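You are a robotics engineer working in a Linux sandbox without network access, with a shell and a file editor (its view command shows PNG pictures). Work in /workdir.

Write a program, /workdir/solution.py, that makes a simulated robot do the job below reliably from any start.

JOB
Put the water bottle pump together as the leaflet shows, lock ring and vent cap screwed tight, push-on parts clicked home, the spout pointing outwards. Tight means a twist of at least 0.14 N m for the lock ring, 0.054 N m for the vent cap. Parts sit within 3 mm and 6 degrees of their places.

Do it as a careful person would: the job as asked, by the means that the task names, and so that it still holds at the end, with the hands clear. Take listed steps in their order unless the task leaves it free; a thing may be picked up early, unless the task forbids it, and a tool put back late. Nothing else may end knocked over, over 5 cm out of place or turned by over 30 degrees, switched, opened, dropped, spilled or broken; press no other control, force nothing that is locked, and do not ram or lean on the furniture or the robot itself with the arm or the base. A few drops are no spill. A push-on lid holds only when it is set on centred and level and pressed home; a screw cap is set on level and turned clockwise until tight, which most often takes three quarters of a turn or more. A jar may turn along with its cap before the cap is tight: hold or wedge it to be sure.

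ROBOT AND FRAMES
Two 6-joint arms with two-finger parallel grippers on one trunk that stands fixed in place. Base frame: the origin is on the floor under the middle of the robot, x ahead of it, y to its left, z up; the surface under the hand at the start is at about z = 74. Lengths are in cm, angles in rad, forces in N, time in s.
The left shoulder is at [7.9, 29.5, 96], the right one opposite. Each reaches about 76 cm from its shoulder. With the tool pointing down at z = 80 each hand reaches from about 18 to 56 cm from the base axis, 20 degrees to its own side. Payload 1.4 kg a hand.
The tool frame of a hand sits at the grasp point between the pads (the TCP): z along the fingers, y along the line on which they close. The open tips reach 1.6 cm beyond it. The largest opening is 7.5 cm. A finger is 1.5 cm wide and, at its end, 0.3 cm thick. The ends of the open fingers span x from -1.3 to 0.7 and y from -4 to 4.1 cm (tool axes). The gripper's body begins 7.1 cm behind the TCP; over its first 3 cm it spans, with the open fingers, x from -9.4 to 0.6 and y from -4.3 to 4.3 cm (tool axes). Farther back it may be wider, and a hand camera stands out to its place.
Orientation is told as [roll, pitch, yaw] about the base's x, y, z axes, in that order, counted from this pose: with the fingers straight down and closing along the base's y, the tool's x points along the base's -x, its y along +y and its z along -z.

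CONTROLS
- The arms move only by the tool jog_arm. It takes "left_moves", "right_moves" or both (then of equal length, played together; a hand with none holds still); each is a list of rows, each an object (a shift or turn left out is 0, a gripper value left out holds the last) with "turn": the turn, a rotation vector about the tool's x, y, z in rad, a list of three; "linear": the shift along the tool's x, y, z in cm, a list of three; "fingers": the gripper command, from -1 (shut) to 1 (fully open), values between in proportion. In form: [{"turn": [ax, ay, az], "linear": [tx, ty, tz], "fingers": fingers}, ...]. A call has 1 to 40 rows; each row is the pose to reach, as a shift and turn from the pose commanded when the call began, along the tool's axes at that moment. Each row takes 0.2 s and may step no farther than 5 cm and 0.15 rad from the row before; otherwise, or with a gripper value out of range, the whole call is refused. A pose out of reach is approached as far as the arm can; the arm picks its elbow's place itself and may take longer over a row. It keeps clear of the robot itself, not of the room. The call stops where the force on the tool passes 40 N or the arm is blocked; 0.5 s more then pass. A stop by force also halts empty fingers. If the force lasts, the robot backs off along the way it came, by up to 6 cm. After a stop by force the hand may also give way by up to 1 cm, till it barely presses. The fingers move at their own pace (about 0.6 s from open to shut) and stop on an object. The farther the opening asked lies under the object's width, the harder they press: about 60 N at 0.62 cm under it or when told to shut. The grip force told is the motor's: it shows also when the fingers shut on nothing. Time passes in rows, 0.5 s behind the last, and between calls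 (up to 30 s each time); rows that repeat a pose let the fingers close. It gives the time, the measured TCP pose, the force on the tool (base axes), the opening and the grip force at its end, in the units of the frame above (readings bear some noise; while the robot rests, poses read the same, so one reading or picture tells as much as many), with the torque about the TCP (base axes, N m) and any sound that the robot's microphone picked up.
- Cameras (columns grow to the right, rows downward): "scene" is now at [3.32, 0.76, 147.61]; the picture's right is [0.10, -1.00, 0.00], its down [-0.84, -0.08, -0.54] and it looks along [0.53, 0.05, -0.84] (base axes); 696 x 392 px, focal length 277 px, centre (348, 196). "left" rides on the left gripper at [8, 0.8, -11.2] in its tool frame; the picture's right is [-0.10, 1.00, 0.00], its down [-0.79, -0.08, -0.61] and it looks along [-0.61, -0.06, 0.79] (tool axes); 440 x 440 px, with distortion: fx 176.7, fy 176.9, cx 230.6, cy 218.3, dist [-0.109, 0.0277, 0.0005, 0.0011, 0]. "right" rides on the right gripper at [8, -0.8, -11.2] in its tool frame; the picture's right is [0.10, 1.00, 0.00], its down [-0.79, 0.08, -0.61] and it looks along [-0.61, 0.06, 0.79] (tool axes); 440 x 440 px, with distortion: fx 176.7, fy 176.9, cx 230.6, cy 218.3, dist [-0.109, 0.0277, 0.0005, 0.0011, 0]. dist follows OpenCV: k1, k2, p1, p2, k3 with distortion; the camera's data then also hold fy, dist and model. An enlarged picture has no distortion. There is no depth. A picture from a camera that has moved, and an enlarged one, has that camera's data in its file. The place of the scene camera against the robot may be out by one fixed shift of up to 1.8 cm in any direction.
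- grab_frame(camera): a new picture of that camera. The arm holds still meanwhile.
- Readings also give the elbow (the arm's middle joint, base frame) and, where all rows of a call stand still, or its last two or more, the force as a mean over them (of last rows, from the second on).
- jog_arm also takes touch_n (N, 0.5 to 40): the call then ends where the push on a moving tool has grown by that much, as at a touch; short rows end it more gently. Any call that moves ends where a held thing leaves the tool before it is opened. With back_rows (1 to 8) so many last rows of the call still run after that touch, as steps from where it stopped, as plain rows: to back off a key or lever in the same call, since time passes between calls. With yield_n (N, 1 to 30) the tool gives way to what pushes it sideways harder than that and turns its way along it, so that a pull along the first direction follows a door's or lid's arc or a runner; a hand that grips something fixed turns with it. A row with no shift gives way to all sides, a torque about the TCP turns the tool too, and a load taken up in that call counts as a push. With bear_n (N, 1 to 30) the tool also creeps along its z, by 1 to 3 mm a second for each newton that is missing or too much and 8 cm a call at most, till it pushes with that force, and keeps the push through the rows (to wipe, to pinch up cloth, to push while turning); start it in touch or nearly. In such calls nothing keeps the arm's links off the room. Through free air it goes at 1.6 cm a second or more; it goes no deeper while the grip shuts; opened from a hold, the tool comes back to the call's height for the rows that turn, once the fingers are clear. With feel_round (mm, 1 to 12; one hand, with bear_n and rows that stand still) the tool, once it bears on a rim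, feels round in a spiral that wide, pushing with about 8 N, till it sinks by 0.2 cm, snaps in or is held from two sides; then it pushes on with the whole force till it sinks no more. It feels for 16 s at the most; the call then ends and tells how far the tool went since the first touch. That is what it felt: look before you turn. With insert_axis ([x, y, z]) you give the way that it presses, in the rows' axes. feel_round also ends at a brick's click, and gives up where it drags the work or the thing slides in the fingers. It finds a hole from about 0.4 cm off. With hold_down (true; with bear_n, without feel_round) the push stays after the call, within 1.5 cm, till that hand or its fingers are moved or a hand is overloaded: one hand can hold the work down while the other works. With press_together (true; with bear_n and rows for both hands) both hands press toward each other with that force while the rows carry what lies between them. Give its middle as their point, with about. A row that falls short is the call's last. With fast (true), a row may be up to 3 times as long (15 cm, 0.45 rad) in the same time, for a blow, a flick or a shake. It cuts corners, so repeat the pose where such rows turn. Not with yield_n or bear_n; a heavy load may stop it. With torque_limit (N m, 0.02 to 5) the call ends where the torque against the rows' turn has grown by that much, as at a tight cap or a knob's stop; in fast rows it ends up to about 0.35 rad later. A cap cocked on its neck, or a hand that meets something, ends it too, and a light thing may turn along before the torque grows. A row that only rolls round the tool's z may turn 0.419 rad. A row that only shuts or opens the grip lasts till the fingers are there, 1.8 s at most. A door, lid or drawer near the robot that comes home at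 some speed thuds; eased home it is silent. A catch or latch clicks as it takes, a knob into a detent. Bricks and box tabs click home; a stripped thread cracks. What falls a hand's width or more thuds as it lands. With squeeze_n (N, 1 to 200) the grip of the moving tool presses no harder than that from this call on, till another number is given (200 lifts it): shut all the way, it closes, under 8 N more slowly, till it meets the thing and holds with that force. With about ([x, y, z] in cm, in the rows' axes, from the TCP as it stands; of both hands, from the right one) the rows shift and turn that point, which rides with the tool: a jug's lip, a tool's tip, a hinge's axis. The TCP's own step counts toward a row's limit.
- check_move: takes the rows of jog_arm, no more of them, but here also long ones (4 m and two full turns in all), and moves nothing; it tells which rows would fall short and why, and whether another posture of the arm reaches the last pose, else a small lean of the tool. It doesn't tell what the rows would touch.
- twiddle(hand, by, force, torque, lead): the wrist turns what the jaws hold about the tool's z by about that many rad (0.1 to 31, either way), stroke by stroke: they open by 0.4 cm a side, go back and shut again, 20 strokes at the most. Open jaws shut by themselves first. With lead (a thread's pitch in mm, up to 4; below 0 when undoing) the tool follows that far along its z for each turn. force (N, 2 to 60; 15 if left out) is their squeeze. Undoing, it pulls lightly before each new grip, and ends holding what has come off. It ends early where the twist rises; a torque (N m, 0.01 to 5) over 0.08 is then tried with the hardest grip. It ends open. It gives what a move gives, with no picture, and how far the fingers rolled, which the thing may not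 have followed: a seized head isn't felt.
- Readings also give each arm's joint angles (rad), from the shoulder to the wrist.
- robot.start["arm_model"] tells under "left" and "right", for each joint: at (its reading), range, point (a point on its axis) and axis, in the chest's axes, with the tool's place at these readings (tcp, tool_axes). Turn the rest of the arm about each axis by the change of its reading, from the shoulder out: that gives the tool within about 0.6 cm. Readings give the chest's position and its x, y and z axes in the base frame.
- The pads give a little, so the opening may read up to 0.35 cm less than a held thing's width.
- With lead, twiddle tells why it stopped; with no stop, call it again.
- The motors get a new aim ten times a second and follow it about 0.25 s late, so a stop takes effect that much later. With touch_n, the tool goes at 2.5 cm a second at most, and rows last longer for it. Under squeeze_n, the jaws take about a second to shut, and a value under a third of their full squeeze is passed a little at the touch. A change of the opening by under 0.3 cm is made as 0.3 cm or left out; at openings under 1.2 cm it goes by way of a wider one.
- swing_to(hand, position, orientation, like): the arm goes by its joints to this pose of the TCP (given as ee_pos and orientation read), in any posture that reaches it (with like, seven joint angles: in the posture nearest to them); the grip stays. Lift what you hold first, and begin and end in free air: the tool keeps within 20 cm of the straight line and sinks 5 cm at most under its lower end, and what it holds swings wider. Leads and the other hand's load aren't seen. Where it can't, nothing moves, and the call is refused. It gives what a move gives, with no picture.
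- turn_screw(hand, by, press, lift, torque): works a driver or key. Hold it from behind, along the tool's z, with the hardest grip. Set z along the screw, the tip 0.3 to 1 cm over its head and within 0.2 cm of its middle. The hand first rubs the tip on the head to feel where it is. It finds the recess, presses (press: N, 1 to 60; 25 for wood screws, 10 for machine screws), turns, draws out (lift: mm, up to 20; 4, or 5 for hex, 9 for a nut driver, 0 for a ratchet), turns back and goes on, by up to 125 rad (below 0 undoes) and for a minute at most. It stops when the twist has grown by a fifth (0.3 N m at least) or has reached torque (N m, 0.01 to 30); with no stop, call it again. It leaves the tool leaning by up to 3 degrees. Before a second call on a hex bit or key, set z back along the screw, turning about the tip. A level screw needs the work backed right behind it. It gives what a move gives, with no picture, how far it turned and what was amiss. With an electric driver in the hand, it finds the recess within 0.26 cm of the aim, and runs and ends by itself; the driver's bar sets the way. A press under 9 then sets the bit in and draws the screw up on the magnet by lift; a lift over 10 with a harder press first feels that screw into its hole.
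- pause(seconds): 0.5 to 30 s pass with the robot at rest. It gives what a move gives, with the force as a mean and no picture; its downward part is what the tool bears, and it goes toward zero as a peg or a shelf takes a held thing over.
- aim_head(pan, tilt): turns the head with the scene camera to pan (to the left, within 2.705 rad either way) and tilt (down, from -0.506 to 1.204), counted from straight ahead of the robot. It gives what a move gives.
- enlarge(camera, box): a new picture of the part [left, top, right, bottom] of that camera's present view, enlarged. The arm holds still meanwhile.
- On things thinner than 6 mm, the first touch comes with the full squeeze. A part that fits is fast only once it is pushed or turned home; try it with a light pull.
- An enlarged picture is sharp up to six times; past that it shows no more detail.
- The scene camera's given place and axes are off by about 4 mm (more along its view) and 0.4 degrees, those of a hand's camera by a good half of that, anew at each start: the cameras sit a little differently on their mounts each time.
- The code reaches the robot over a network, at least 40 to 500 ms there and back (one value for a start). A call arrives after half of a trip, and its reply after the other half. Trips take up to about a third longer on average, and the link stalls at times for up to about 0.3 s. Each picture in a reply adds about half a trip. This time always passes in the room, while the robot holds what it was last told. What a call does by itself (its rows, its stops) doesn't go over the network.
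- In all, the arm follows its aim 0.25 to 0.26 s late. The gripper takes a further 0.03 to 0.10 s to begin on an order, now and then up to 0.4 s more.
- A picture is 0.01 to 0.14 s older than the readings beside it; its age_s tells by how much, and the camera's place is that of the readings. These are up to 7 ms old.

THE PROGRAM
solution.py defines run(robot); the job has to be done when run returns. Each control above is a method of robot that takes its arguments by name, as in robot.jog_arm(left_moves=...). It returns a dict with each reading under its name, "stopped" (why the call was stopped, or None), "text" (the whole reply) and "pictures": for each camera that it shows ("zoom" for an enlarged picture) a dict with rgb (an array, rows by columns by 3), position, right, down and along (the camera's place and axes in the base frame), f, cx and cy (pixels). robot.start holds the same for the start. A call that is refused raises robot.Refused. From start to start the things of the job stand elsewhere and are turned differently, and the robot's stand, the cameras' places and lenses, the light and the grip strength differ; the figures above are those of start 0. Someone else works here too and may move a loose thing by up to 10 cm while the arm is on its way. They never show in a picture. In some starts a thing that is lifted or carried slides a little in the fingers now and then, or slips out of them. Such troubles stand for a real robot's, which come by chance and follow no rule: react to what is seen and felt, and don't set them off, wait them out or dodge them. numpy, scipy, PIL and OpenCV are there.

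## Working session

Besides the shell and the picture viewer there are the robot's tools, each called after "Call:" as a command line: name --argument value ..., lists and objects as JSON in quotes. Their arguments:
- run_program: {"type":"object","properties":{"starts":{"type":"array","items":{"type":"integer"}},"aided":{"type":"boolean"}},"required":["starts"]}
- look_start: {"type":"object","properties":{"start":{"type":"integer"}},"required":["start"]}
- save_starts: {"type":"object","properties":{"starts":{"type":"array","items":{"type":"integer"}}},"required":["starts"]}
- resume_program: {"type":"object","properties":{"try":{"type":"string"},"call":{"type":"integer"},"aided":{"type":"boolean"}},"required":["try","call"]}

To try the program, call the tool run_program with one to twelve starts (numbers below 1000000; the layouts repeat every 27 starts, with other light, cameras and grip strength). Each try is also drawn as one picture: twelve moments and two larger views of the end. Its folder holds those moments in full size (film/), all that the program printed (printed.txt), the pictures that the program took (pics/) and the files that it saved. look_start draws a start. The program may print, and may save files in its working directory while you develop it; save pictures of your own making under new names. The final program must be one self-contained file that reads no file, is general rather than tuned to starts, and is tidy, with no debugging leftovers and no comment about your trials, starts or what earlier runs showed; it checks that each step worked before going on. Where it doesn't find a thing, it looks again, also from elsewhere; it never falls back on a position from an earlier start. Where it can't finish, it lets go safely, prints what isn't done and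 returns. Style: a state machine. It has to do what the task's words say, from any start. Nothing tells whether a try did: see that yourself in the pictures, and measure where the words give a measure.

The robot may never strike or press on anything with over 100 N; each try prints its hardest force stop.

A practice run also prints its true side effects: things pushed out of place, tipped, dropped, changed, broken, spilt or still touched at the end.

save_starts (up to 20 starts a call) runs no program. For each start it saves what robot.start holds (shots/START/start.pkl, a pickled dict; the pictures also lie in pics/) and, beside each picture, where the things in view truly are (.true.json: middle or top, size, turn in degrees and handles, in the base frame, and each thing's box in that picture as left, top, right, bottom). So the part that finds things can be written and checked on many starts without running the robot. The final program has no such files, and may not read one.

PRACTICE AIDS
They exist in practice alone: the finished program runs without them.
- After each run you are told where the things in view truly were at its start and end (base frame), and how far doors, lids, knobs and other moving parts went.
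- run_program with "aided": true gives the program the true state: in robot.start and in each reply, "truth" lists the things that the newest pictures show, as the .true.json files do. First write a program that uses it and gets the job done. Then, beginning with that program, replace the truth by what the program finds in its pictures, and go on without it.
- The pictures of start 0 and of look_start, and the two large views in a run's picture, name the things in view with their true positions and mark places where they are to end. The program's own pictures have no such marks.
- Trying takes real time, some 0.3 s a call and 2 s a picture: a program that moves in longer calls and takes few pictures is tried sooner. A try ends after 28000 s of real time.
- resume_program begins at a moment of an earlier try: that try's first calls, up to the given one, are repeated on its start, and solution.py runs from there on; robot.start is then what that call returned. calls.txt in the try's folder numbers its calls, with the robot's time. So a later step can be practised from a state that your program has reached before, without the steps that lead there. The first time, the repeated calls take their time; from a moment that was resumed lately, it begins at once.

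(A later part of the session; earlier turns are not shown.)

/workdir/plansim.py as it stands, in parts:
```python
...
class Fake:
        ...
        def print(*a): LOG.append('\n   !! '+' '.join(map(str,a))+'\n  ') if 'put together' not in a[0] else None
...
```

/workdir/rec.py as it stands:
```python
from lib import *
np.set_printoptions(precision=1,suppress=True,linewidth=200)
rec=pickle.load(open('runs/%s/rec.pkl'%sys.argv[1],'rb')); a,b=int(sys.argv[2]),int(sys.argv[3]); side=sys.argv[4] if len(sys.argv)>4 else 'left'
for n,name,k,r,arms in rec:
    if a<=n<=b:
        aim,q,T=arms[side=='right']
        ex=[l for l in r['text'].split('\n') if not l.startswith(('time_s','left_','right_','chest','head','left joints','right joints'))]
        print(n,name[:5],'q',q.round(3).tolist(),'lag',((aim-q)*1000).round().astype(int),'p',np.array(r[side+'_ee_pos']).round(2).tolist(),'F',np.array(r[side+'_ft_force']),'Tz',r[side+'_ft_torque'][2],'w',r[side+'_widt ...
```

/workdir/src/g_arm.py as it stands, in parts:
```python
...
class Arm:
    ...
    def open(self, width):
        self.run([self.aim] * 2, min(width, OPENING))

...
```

```bash
cd /workdir && grep -vE '  fit#|let_go|  hover' runs/032_start3/log.txt | sed -n '17,400p' | cut -c1-150 | awk '/ stroke /{printf "%s ",$NF; next}/Traceback/{exit}{print}' | head -220
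```

```text
[40 48] STATE survey seal ring real 26
[49 51] STATE fetch seal ring real 31
[49 51]  move pump body 
[49 51]  take pump body right 0.40
[62 80]   descend [-0.12  0.18 -0.04 -0.62  0.76  0.83] F [ 1.  0.  3. -3.  9.  2.]
[64 83]  put_down right 
[70 97]   descend [-0.15  0.3   0.09  0.57  0.12 -0.03] F [-2. -2.  4.  0.  7. -9.]
[72 100]  station seal ring -> 
[72 100] STATE survey seal ring real 54
[82 104] STATE fetch seal ring real 58
[82 104]  station seal ring -> left right
[82 104]  take seal ring left 0.00
[95 128]   descend [ 0.09 -0.13 -0.18 -0.01 -0.54 -0.37] F [-8.  2.  1. -9.  3. -5.]
[97 132] STATE fit seal ring real 68
[98 136]  land left 
[129 183]   descend [-0.13 -0.07 -0.61 -0.32  0.16 -0.17] F [-5.  5.  0. -4. 11. -7.]
[129 183]  leave left
[130 184] STATE check seal ring real 103
[135 186]  inspect left seal ring -> True
[135 186]  off seat 0.35 1.36 0.153 clicked False
[135 186] STATE mend seal ring real 106
[135 186]  press left seal ring
[146 201]   descend [-0.   -0.14  0.11  0.53  0.17  0.03] F [ -9.  11.   3. -13.  -2.  -6.]
[146 201]  push left  
[148 205] STATE check seal ring real 114
[153 207]  inspect left seal ring -> True
[153 207]  off seat 0.30 1.35 0.156 clicked False
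[153 207] STATE mend seal ring real 118
[153 207]  press left seal ring
[160 214]   descend [-0.08 -0.07  0.12  0.23  0.49 -0.15] F [-6.  7.  3.  8. -3.  8.]
[160 214]  push left  
[162 217] STATE check seal ring real 123
[167 219]  inspect left seal ring -> True
[167 219]  off seat 0.38 1.49 0.166 clicked False
[167 219] STATE mend seal ring real 126
[167 219]  press left seal ring
[177 234]   descend [-0.   -0.14 -0.06  0.2   0.39  0.15] F [-4.  5.  4.  2.  7. -6.]
[177 234]  push left  
[179 237] STATE check seal ring real 134
[184 239]  inspect left seal ring -> True
[184 239]  off seat 0.37 1.50 0.160 clicked False
[184 239] STATE mend seal ring real 137
[184 239] TROUBLE Lost('the seal ring is not where it was') mend
[184 239] STATE recover seal ring real 137
[185 243] STATE survey seal ring real 138
[194 243]  search seal ring   -> False
[194 243]  seek seal ring
[198 252] STATE fetch seal ring real 145
[198 252]  station seal ring -> left right
[198 252] STATE check seal ring real 145
[201 256]  inspect left seal ring -> True
[201 256]  off seat 0.41 1.54 0.156 clicked False
[201 256] STATE mend seal ring real 147
[201 256]  press left seal ring
[208 266]   descend [-0.01  0.02 -0.15  0.55  0.32  0.11] F [ -2.   4.   4. -11.   9.  -6.]
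[208 266]  push left  
[210 269] STATE check seal ring real 153
[215 271]  inspect left seal ring -> True
[215 271]  off seat 0.52 0.92 0.129 clicked False
[215 271] STATE mend seal ring real 156
[215 271]  press left seal ring
[223 280]   descend [-0.04  0.02 -0.26  0.48  0.54  0.22] F [-3.  5.  1. -1.  2. -8.]
[223 280]  push left  
[225 284] STATE check seal ring real 161
[230 286]  inspect left seal ring -> True
[230 286]  off seat 0.10 -0.07 0.008 clicked False
[230 286] STATE advance seal ring real 164
[232 291] STATE survey valve ball real 165
[241 291] STATE fetch valve ball real 169
[241 291]  station valve ball -> left right
[241 291]  take valve ball left 0.00
[247 301]   descend [ 0.02 -0.05 -0.05  0.4   0.03  0.28] F [ -4.   2.   2. -11.   5.  -8.]
[249 305] STATE fit valve ball real 175
[250 308]  land left 
[275 345]   descend [-0.23  0.1  -0.01  0.38  0.56  0.04] F [ -9.  12.   3. -10.  -3.  -1.]
[275 345]  leave left
[276 346] STATE check valve ball real 199
[278 346]   NOT TINTED
[281 348]  inspect left valve ball -> True
[281 348]  off seat 0.05 -0.00 0.000 clicked False
[281 348] STATE advance valve ball real 202
[282 353] STATE survey valve cage real 203
[291 353] STATE fetch valve cage real 206
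[291 353]  station valve cage -> left right
[291 353]  take valve cage left 0.00
[298 365]   descend [-0.13  0.02 -0.14  0.28  1.04  0.2 ] F [ 0.  1.  2. 13.  2.  8.]
[300 368] STATE fit valve cage real 213
[301 371]  land left 
[316 386]   descend [-0.14 -0.02 -0.22  0.44  0.84 -0.58] F [-4.  5.  1. -1. 16. -7.]
[318 388]  push left 
[321 394]    REPLY jog_arm None heard: snap
[322 395]  leave left
[323 397] STATE check valve cage real 236
[328 399]  inspect left valve cage -> True
[328 399]  off seat 0.06 0.07 0.002 clicked True
[328 399] STATE advance valve cage real 239
[329 403] STATE survey bellows real 240
[338 403] STATE fetch bellows real 244
[338 403]  station bellows -> right
[338 403]  take bellows right 0.00
[347 422]   descend [-0.05  0.07 -0.04 -0.33 -0.38  0.24] F [-6. -6.  2.  1.  4. -8.]
[349 426] STATE fit bellows real 253
[350 430]  land right 
[368 452]   descend [-0.02  0.1   0.1   0.37 -0.84  0.33] F [-5. -3.  1. -1.  9.  6.]
[371 456]  leave right
[372 458] STATE check bellows real 274
[377 460]  inspect right bellows -> True
[377 460]  off seat 0.01 -0.03 0.001 clicked False
[377 460] STATE advance bellows real 277
[378 464] STATE survey lock ring real 278
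[386 464] STATE fetch lock ring real 282
[386 464]  station lock ring -> right
[386 464]  move lock ring  
[386 464]  take lock ring right 0.78
[393 478]   descend [-0.01  0.02  0.11 -0.54 -0.05 -0.03] F [-5. -5.  2.  4.  0.  9.]
[395 481]  put_down right 
[402 492]   descend [ 0.88 -0.17  0.28 -0.59 -1.93 -0.37] F [-5.  0. 10. -5. 22.  1.]
[404 495] STATE survey lock ring real 299
[413 498] STATE fetch lock ring real 304
[413 498]  station lock ring -> right
[413 498]  take lock ring right 0.00
[415 503] TROUBLE Lost('the lock ring is not where it was') reach < take < pick < bring < fetch
[415 503] STATE recover lock ring real 305
[416 505] STATE survey lock ring real 306
[425 505]  search lock ring   -> True
[425 505] STATE fetch lock ring real 312
[425 505]  station lock ring -> right
[425 505]  take lock ring right 0.00
[431 515]   descend [-0.03  0.16 -0.14 -0.08  0.56 -0.09] F [-2.  0.  2. 10.  0. -7.]
[433 518] STATE fit lock ring real 317
[434 521]  hook right 
[434 521]  land right 
[452 542]   descend [-0.09 -0.04  0.52 -0.31 -0.37  0.02] F [-7. -5.  9.  5. -3.  1.]
[455 544]  land right 
[474 565]   descend [-0.04 -0.08  0.53 -0.25  0.4   0.11] F [-5. -5.  8. 11.  4.  4.]
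[477 566]  land right 
[493 581]   descend [-0.09 -0.02  0.51 -0.44  0.29  0.25] F [-6. -4.  9.  0.  4.  5.]
[496 583]  land right 
[514 603]   descend [ 0.06  0.15  0.52 -0.05 -0.02  0.14] F [-5. -6.  8.  7.  3.  4.]
[517 605]  land right 
[537 629]   descend [-0.05  0.07  0.49 -0.35  0.02  0.57] F [-5. -6. 10.  3. -8.  5.]
[540 630] TROUBLE Setback('the lock ring catches on the bellows') hook < set_on < fit
[540 630] STATE recover lock ring real 419
[546 632]  put_away right
[546 632]  put_down right 
[554 645]   descend [ 0.34  0.11  0.14  0.51 -0.5  -0.38] F [-4.  0.  6.  2.  6. -7.]
[557 650] STATE survey lock ring real 433
[565 650] STATE fetch lock ring real 436
[565 650]  station lock ring -> right
[565 650]  take lock ring right 0.00
[571 659]   descend [-0.2   0.07 -0.13  0.    0.71 -0.51] F [-2.  0.  2.  4. -2. -9.]
[573 662] STATE fit lock ring real 442
[574 666]  hook right 
[574 666]  land right 
[591 683]   descend [-0.03  0.01  0.55 -0.14  0.25  0.15] F [-6. -5.  9.  8.  2.  7.]
[594 685]  land right 
[613 707]   descend [-0.16 -0.09  0.54 -0.43  0.2   0.09] F [-6. -5. 10.  1.  4.  8.]
[616 709]  land right 
[633 726]   descend [-0.35 -0.29  0.48 -0.67  0.65  0.14] F [-6. -6.  8.  2.  6. 11.]
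[636 728]  land right 
[657 754]   descend [-0.01  0.05  0.55  0.07  0.02  0.13] F [-5. -5.  9. -1.  2.  4.]
[660 756]  land right 
[681 784]   descend [-0.2  -0.09 -0.06 -0.73  1.    0.35] F [-1. -1.  3. -3.  9.  8.]
[687 790]  leave right
[688 791] STATE check lock ring real 560
[693 794]  inspect right lock ring -> True
[693 794]  off seat 0.01 0.93 0.011 clicked False
[693 794] STATE tighten lock ring real 563
[694 798]  hold left lock ring
[701 810]   descend [-0.07 -0.08 -0.08 -0.19 -0.08  0.46] F [-4.  5.  5.  4.  9. -6.]
[711 825]   descend [ 0.08  0.05  0.08  0.08  0.36 -0.66] F [-2. -1.  3. -5.  4. 10.]
-0.43 -0.30 -0.37 -0.34 -0.35 -0.32 -0.31 -0.33 -0.37 -0.39 -0.38 -0.32 -0.37 -0.43 -0.32 -0.34 -0.30 -0.41 -0.32 -0.31 -0.32 -0.50 [801 1018]    REPLY jog_arm None the left forearm leant on something, up to 8 N
[802 1020]    REPLY jog_arm None the left forearm leant on something, up to 6 N
-1.23 [805 1027]    REPLY jog_arm None the left forearm leant on something, up to 8 N
[806 1028]    REPLY jog_arm None the left forearm leant on something, up to 6 N
-1.01 [809 1036]    REPLY jog_arm None the left forearm leant on something, up to 8 N
[810 1037]    REPLY jog_arm None the left forearm leant on something, up to 6 N
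-1.20 [813 1044]    REPLY jog_arm None the left forearm leant on something, up to 8 N
[814 1045]    REPLY jog_arm None the left forearm leant on something, up to 6 N
-1.21 [817 1052]    REPLY jog_arm None the left forearm leant on something, up to 11 N
[818 1054]    REPLY jog_arm None the left forearm leant on something, up to 5 N
-1.33 [821 1062]    REPLY jog_arm None the left forearm leant on something, up to 8 N
[822 1063]    REPLY jog_arm None the left forearm leant on something, up to 5 N
-1.07 [825 1070]    REPLY jog_arm None the left forearm leant on something, up to 9 N
[826 1071]    REPLY jog_arm None the left forearm leant on something, up to 6 N
-1.29 [829 1078]    REPLY jog_arm None the left forearm leant on something, up to 7 N
[830 1080]    REPLY jog_arm None the left forearm leant on something, up to 6 N
-1.28 [833 1087]    REPLY jog_arm None the left forearm leant on something, up to 11 N
[834 1088]    REPLY jog_arm None the left forearm leant on something, up to 5 N
-1.29 [837 1096]    REPLY jog_arm None the left forearm leant on something, up to 7 N
[838 1097]    REPLY jog_arm None the left forearm leant on something, up to 6 N
-1.10 [841 1105]    REPLY jog_arm None the left forearm leant on something, up to 7 N
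[842 1106]    REPLY jog_arm None the left forearm leant on something, up to 5 N
-1.32 [845 1114]    REPLY jog_arm None the left forearm leant on something, up to 7 N
[846 1115]    REPLY jog_arm None the left forearm leant on something, up to 5 N
-1.23 [846 1115] TROUBLE Setback("the lock ring doesn't get tight") screw < tighten
[846 1115] STATE recover lock ring real 954
[852 1128] STATE survey lock ring real 960
[864 1128]  search pump body   -> False
[864 1128]  seek pump body
[871 1138]  search pump body   -> False
[874 1148]  search pump body   -> False
[877 1151]  search pump body   -> False
[883 1154]  search pump body   -> False
[891 1165]  search pump body   -> False
[898 1173]  search pump body   -> True
[899 1181] STATE fetch lock ring real 1014
[899 1181]  move pump body 
[899 1181]  move pump body 
[899 1181]  move pump body 
[899 1181]  move pump body 
[899 1181]  move pump body 
[899 1181] TROUBLE Setback('no place for the pump') station < fetch
[899 1181] STATE recover lock ring real 1020
[899 1181] STATE survey lock ring real 1020
[911 1181]  search pump body   -> False
[911 1181]  seek pump body
[918 1198]  search pump body   -> False
[921 1208]  search pump body   -> False
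[924 1211]  search pump body   -> False
```

```bash
cd /workdir && cat mont.py; grep -E '^\[(17[0-9]|20[5-9]|210) ' runs/032_start2/log.txt | grep -E 'fit#|TINT' | cut -c1-120
```

```text
import sys
from PIL import Image
# usage: mont.py out cols scale files...
out=sys.argv[1]; cols=int(sys.argv[2]); sc=float(sys.argv[3]); fs=sys.argv[4:]
ims=[Image.open(f).convert('RGB') for f in fs]
ims=[i.resize((int(i.width*sc),int(i.height*sc)),Image.LANCZOS) for i in ims]
w=max(i.width for i in ims); h=max(i.height for i in ims)
rows=(len(ims)+cols-1)//cols
M=Image.new('RGB',(w*cols,h*rows))
for k,i in enumerate(ims): M.paste(i,((k%cols)*w,(k//cols)*h))
M.save(out)
[173 250]   fit#94 l pump body 0.65 707 [-0.05  0.02 -0.01] [ 0.1  0.2 -0. ]
[174 250]   fit#95 l valve ball 0.83 69 [-0.08 -0.02  0.13] [ 0.2 -1.  -0. ]
[174 250]   NOT TINTED
[176 253]   fit#96 l pump body 0.68 837 [-0.08  0.11  0.02] [0.1 0.1 0.1]
[177 253]   fit#97 l valve ball 0.77 58 [-0.05  0.02  0.1 ] [-0.2 -0.6  0. ]
[177 253]   NOT TINTED
[206 296]   fit#106 r pump body 0.62 712 [-0.03 -0.03  0.07] [0.1 0.2 0.2]
[207 296]   fit#107 r valve ball 0.81 68 [-0.08 -0.09  0.21] [ 1. -1.  0.]
[207 296]   NOT TINTED
[209 298]   fit#108 r pump body 0.63 804 [ 0.04 -0.11  0.1 ] [0.3 0.1 0.6]
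[210 298]   fit#109 r valve ball 0.78 60 [-0.04 -0.09  0.17] [ 1.1 -0.5 -0. ]
```

```bash
cd /workdir && grep -E '^\[(12[0-9]|13[0-5]|14[0-9]|15[0-3]|85[0-9]|86[0-4]|89[0-9]) ' runs/032_start3/log.txt | grep -E 'fit#' | cut -c1-120; python rec.py 032_start3 124 131 | cut -c1-200;  python rec.py 032_start3 144 148 | cut -c1-200
```

```text
[120 171]   fit#62 l pump body 0.70 555 [-0.14 -0.02  0.07] [ 0.   0.2 -0.2]
[121 171]   fit#63 l seal ring 0.57 547 [ 0.2   0.1  -0.13] [-0.2 -4.8 -0.7]
[125 179]   fit#64 l pump body 0.72 535 [-0.07  0.09 -0.  ] [-0.   0.2 -0.2]
[126 179]   fit#65 l seal ring 0.58 549 [ 0.02  0.03 -0.02] [-0.1  0.1 -0. ]
[131 184]   fit#66 l pump body 0.67 690 [-0.03 -0.05 -0.01] [ 0.   0.2 -0.2]
[132 184]   fit#67 l seal ring 0.52 555 [-0.26 -0.14  1.27] [-1.3  7.9  0. ]
[134 186]   fit#68 l pump body 0.70 654 [-0.04  0.08  0.01] [ 0.2  0.3 -0. ]
[135 186]   fit#69 l seal ring 0.78 611 [-0.2   0.    0.35] [-1.   1.6  0.2]
[142 196]   fit#71 l pump body 0.71 664 [-0.07  0.01  0.02] [ 0.1  0.3 -0.1]
[149 205]   fit#72 l pump body 0.65 712 [ 0.08 -0.07  0.04] [-0.   0.1  0.2]
[150 205]   fit#73 l seal ring 0.51 455 [-0.21 -0.13  1.26] [-1.2  8.3 -0. ]
[152 207]   fit#74 l pump body 0.70 642 [-0.08  0.08 -0.14] [ 0.2  0.3 -0. ]
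[153 207]   fit#75 l seal ring 0.77 536 [-0.22  0.02  0.27] [-1.   1.2  0.2]
[854 1128]   fit#331 s dish 0.70 143 [-0.02 -0.    0.04] [ 0.1 -0.2 -0.5]
[855 1128]   fit#332 s vent cap 0.90 56 [ 0.01 -0.   -0.01] [-0.  -0.1 -0. ]
[856 1128]   fit#333 s press top 0.84 211 [-0.01 -0.    0.01] [ 0.1 -0.1 -0. ]
[857 1128]   fit#334 s spout 0.76 177 [ 0.08 -0.04 -0.16] [-0.3  0.3 -0.2]
[858 1128]   fit#335 s pump body 0.58 693 [-0.25 -1.19 -0.02] [-0.   0.2 -3.5]
[859 1128]   fit#336 s riser pipe 0.75 122 [ 0.03 -0.02 -0.07] [-0.1  0.4 -0.2]
[898 1173]   fit#337 r pump body 0.68 371 [-0.01 -0.05  0.02] [-0.   0.2  6. ]
124 jog_a q [0.768, 1.015, 0.907, 1.159, 1.488, 1.051] lag [  3  19 -12 -10  14  10] p [37.45, -7.59, 83.39] F [-9.  9.  0.] Tz -0.07 w 3.69 4.2
127 jog_a q [0.769, 1.035, 0.901, 1.162, 1.487, 1.049] lag [  3  27  -6 -13  15  11] p [37.31, -7.49, 82.61] F [-5.1  5.4  0.8] Tz -0.07 w 3.69 4.5
128 jog_a q [0.769, 1.037, 0.9, 1.159, 1.488, 1.05] lag [  2  33  -6 -11  13  11] p [37.35, -7.51, 82.52] F [ 2.  -1.3  2.6] Tz -0.08 w 3.69 4.8
129 jog_a q [0.769, 1.05, 0.909, 1.153, 1.487, 1.051] lag [  2  27 -14  -5  14  10] p [37.14, -7.34, 81.71] F [-5.   4.7  0.5] Tz -0.07 w 3.69 4.8
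130 jog_a q [0.769, 1.051, 0.907, 1.155, 1.487, 1.049] lag [  2  25 -12  -6  14  11] p [37.14, -7.36, 81.7] F [-2.3  2.6  1.1] Tz -0.1 w 4.9 0.0
144 jog_a q [0.797, 1.067, 0.832, 1.194, 1.579, 0.97] lag [  2  31   7 -11  16  12] p [37.73, -7.42, 82.39] F [-3.4  3.3  1.8] Tz -0.05 w 2.2 0.1
145 jog_a q [0.796, 1.071, 0.833, 1.192, 1.579, 0.969] lag [  2  37   6 -10  16  13] p [37.7, -7.38, 82.18] F [-0.3  1.2  4.4] Tz -0.08 w 2.2 0.0
146 jog_a q [0.796, 1.074, 0.828, 1.197, 1.578, 0.969] lag [  2  38  10 -14  17  13] p [37.66, -7.37, 82.13] F [-9.  10.6  3. ] Tz -0.06 w 2.2 0.0
147 jog_a q [0.796, 1.076, 0.827, 1.196, 1.578, 0.969] lag [  0  48  15 -25  16   0] p [37.68, -7.38, 82.07] F [-6.2  6.9  5.7] Tz 0.02 w 2.2 0.1
148 jog_a q [0.794, 1.072, 0.826, 1.198, 1.576, 0.969] lag [ 2  4  1 -2  2  0] p [37.76, -7.37, 82.29] F [ 2.3 -1.6  1.9] Tz 0.03 w 2.2 0.0
```

```bash
cd /workdir && python mont.py tmp/m.png 5 1 runs/032_start3/ov/{063,065,067,069,073,075,335,337}.jpg runs/032_start2/ov/{095,097}.jpg; ls runs/032_start3/film; ls runs/032_start3/pics | wc -l; grep -n "" runs/032_start3/calls.txt | sed -n '799,803p' | cut -c1-200
```

```text
00_0s.png
01_32s.png
02_90s.png
03_131s.png
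04_205s.png
05_286s.png
06_438s.png
07_603s.png
08_745s.png
09_873s.png
10_1079s.png
11_1221s.png
788
799:799 1013.2 s jog_arm
800:800 1015.4 s jog_arm
801:801 1018.2 s jog_arm
802:802 1019.6 s jog_arm
803:803 1022.2 s jog_arm
```

View /workdir/tmp/m.png

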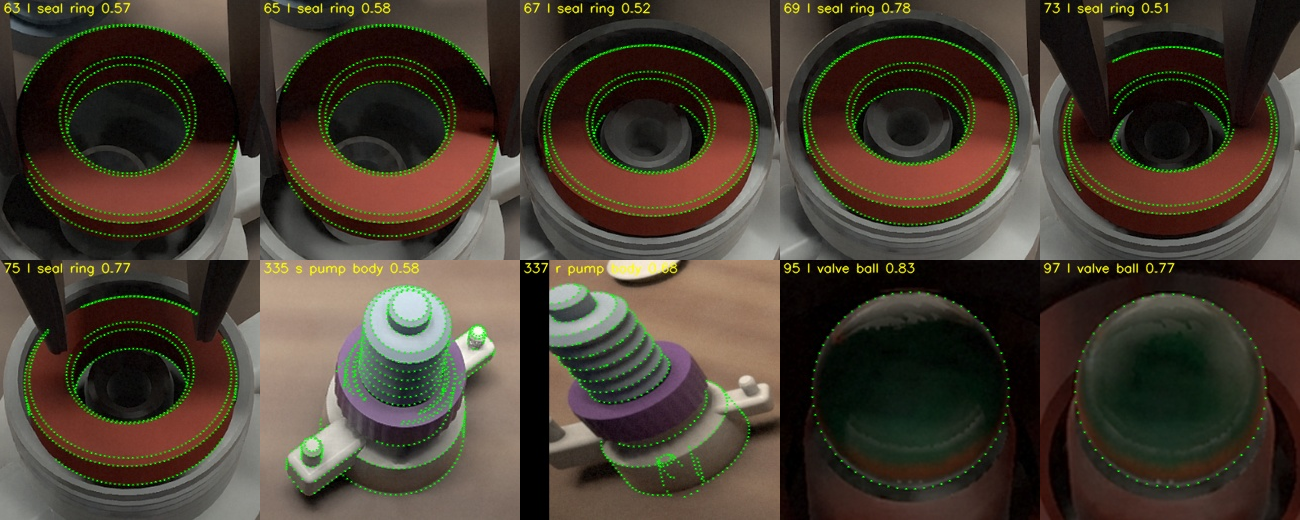

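```bash
cd /workdir && python - <<'EOF'
from PIL import Image
import numpy as np
a=[np.array(Image.open('runs/032_start3/film/%s.png'%n).convert('RGB')) for n in ('09_873s','10_1079s')]
print(a[0].shape)
im=np.hstack([x[60:330,170:560] for x in a]); im=(255*(im/255.)**.55).astype(np.uint8)
Image.fromarray(im).resize((1400,485),Image.LANCZOS).save('tmp/m.png')
EOF
python rec.py 032_start3 700 703 | cut -c1-200;python rec.py 032_start3 794 806 | cut -c1-200; python rec.py 032_start3 794 806 right | cut -c1-200; python rec.py 032_start3 842 846 | cut -c1-200
```

```text
(400, 640, 3)
700 jog_a q [0.862, 0.553, 2.291, -0.541, 1.578, -0.005] lag [  4  17 -14 -13   5   8] p [34.56, -3.08, 77.44] F [-2.5  4.4  1.5] Tz -0.05 w 3.57 0.1
701 jog_a q [0.862, 0.577, 2.293, -0.545, 1.578, -0.005] lag [  4  22 -16  -8   5   8] p [34.26, -2.75, 76.47] F [-3.9  5.   4.9] Tz -0.06 w 3.57 0.1
702 jog_a q [0.861, 0.582, 2.292, -0.534, 1.572, -0.001] lag [  1  77  40 146   3  -1] p [34.02, -2.56, 76.1] F [-1.4  1.3 14.2] Tz -0.02 w 3.57 0.1
703 jog_a q [0.861, 0.582, 2.294, -0.537, 1.57, -0.001] lag [  2  78  39 148   6  -1] p [34.02, -2.58, 76.13] F [-2.   1.4 15.5] Tz 0.05 w 1.75 56.5
794 jog_a q [0.861, 0.585, 2.298, -0.551, 1.563, -0.011] lag [  2  75  35 162  13   9] p [33.99, -2.67, 76.1] F [-1.6  1.6 15. ] Tz -0.07 w 1.75 55.9
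795 jog_a q [0.861, 0.585, 2.298, -0.551, 1.563, -0.011] lag [  2  75  35 162  13   9] p [33.99, -2.67, 76.1] F [-1.2  2.  16.1] Tz -0.03 w 1.75 56.0
796 jog_a q [0.861, 0.585, 2.298, -0.551, 1.563, -0.011] lag [  2  75  35 162  13   9] p [33.99, -2.67, 76.1] F [-1.5  1.9 15.5] Tz -0.07 w 1.75 56.9
797 jog_a q [0.861, 0.585, 2.297, -0.551, 1.564, -0.013] lag [  1  75  35 162  12  12] p [33.99, -2.68, 76.1] F [-1.5  2.2 14.3] Tz -0.22 w 1.75 55.6
798 jog_a q [0.861, 0.585, 2.297, -0.551, 1.562, -0.013] lag [  2  75  35 162  14  12] p [33.99, -2.68, 76.1] F [-1.6  2.4 15.5] Tz -0.1 w 1.75 56.1
799 jog_a q [0.86, 0.585, 2.297, -0.551, 1.561, -0.012] lag [  2  75  35 162  14  11] p [33.99, -2.68, 76.1] F [-1.   2.5 15.1] Tz -0.12 w 1.75 56.0
800 jog_a q [0.86, 0.585, 2.297, -0.551, 1.561, -0.012] lag [  2  75  35 162  14  11] p [33.99, -2.68, 76.1] F [-1.7  2.8 15.3] Tz -0.09 w 1.75 56.2
801 jog_a q [0.859, 0.586, 2.298, -0.555, 1.536, -0.053] lag [  3  74  34 166  39  51] p [33.87, -2.84, 76.11] F [ 0.2  0.2 13.6] Tz -0.65 w 1.75 56.0 the left forearm leant on something, up to 8 N
802 jog_a q [0.859, 0.586, 2.298, -0.555, 1.541, -0.031] lag [  3  73  35 167  34  29] p [33.87, -2.84, 76.1] F [-1.   1.  13.7] Tz -0.24 w 1.75 56.4 the left forearm leant on something, up to 6 N
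803 jog_a q [0.86, 0.587, 2.297, -0.555, 1.545, -0.024] lag [  3  73  35 166  30  23] p [33.89, -2.84, 76.1] F [ 0.   1.3 12. ] Tz -0.12 w 1.75 55.7
804 jog_a q [0.859, 0.587, 2.297, -0.555, 1.545, -0.023] lag [  3  73  35 166  31  21] p [33.9, -2.83, 76.1] F [-0.8  1.4 14.2] Tz -0.1 w 1.75 56.3
805 jog_a q [0.859, 0.587, 2.296, -0.554, 1.535, -0.054] lag [  3  73  36 166  40  52] p [33.89, -2.86, 76.11] F [-0.3  0.2 12.9] Tz -0.55 w 1.75 55.8 the left forearm leant on something, up to 8 N
806 jog_a q [0.858, 0.587, 2.296, -0.554, 1.536, -0.036] lag [  5  73  36 166  39  34] p [33.88, -2.87, 76.1] F [-1.6  1.4 12.5] Tz -0.26 w 1.75 56.1 the left forearm leant on something, up to 6 N
794 jog_a q [0.393, 0.639, 1.841, 0.626, 1.216, 1.743] lag [  1   2 -12   2 -13  -6] p [38.31, -5.95, 80.1] F [-3.  -0.6 -0.2] Tz -0.02 w 7.3 0.1
795 jog_a q [0.46, 1.046, 1.075, 1.312, 1.303, 0.86] lag [  4  28 -17  18  13 -15] p [38.13, -5.56, 80.75] F [-11.   -5.1   1.1] Tz -0.12 w 7.3 0.1
796 jog_a q [0.46, 1.049, 1.071, 1.316, 1.303, 0.857] lag [  4  25 -13  13  13 -12] p [38.11, -5.6, 80.73] F [-6.4 -3.   1.7] Tz -0.09 w 5.78 20.2
797 jog_a q [0.397, 0.643, 1.835, 0.612, 1.201, 1.719] lag [  4 -15  17   3  46  50] p [38.45, -5.48, 80.26] F [ 6.5  0.6 -0.7] Tz 0.34 w 5.7 20.7
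798 jog_a q [0.395, 0.644, 1.837, 0.612, 1.211, 1.727] lag [  2  -1  -2   0 -10  -8] p [38.51, -5.7, 80.08] F [ 2.8  0.9 -0.4] Tz -0.05 w 7.3 0.0
799 jog_a q [0.456, 1.039, 1.091, 1.3, 1.298, 0.862] lag [  8  35 -32  28  18 -18] p [38.13, -5.68, 80.69] F [-11.4  -5.    0.9] Tz -0.16 w 7.3 0.1
800 jog_a q [0.456, 1.04, 1.088, 1.302, 1.298, 0.86] lag [  8  34 -29  26  18 -16] p [38.14, -5.66, 80.72] F [-6.5 -4.1  2.1] Tz -0.09 w 5.74 21.1
801 jog_a q [0.399, 0.652, 1.837, 0.606, 1.165, 1.647] lag [  1 -23  16   8  83 123] p [37.81, -5.08, 80.27] F [ 6.5  1.1 -0.3] Tz 0.96 w 5.74 23.6 the left forearm leant on something, up to 8 N
802 jog_a q [0.399, 0.651, 1.84, 0.602, 1.181, 1.677] lag [  0   1  -3   4 -16 -31] p [38.01, -5.24, 80.07] F [ 1.5 -0.7 -0.4] Tz -0.09 w 7.3 0.0 the left forearm leant on something, up to 6 N
803 jog_a q [0.458, 1.043, 1.083, 1.294, 1.296, 0.874] lag [  6  32 -24  34  20 -29] p [38.34, -5.4, 80.61] F [-10.5  -5.    0.7] Tz -0.11 w 7.3 0.1
804 jog_a q [0.459, 1.048, 1.076, 1.317, 1.311, 0.853] lag [  5  27 -18  11   5  -8] p [38.03, -5.84, 80.63] F [-11.3  -6.1   2.1] Tz -0.13 w 5.78 19.1
805 jog_a q [0.398, 0.652, 1.838, 0.605, 1.168, 1.668] lag [  3 -22  14   8  79 101] p [37.91, -5.15, 80.2] F [6.5 0.5 0.1] Tz 0.7 w 5.7 19.8 the left forearm leant on something, up to 8 N
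806 jog_a q [0.395, 0.654, 1.838, 0.608, 1.177, 1.689] lag [  2  -2   0  -3  -9 -21] p [38.03, -5.33, 80.03] F [-0.6  0.  -0.6] Tz -0.09 w 7.3 0.0 the left forearm leant on something, up to 6 N
842 jog_a q [0.861, 0.596, 2.291, -0.57, 1.532, -0.033] lag [  2  64  41 181  43  31] p [33.95, -3.25, 76.1] F [ 1.1 -1.  10.4] Tz -0.23 w 1.75 56.3 the left forearm leant on something, up to 5 N
843 jog_a q [0.862, 0.596, 2.291, -0.571, 1.54, -0.018] lag [  0  64  41 183  36  16] p [33.97, -3.28, 76.11] F [ 0.1 -0.6  9.7] Tz -0.11 w 1.75 55.9
844 jog_a q [0.862, 0.596, 2.291, -0.571, 1.541, -0.013] lag [  1  64  41 183  35  12] p [33.98, -3.27, 76.11] F [ 0.5  0.1 10.3] Tz -0.1 w 1.75 55.7
845 jog_a q [0.86, 0.596, 2.29, -0.568, 1.522, -0.055] lag [  2  64  42 180  54  53] p [33.92, -3.31, 76.11] F [ 1.4 -2.2  8.9] Tz -0.55 w 1.75 56.2 the left forearm leant on something, up to 7 N
846 jog_a q [0.861, 0.597, 2.291, -0.571, 1.532, -0.034] lag [  1  63  42 182  43  32] p [33.96, -3.29, 76.1] F [ 1.2 -0.5 11.4] Tz -0.24 w 1.75 56.2 the left forearm leant on something, up to 5 N
```

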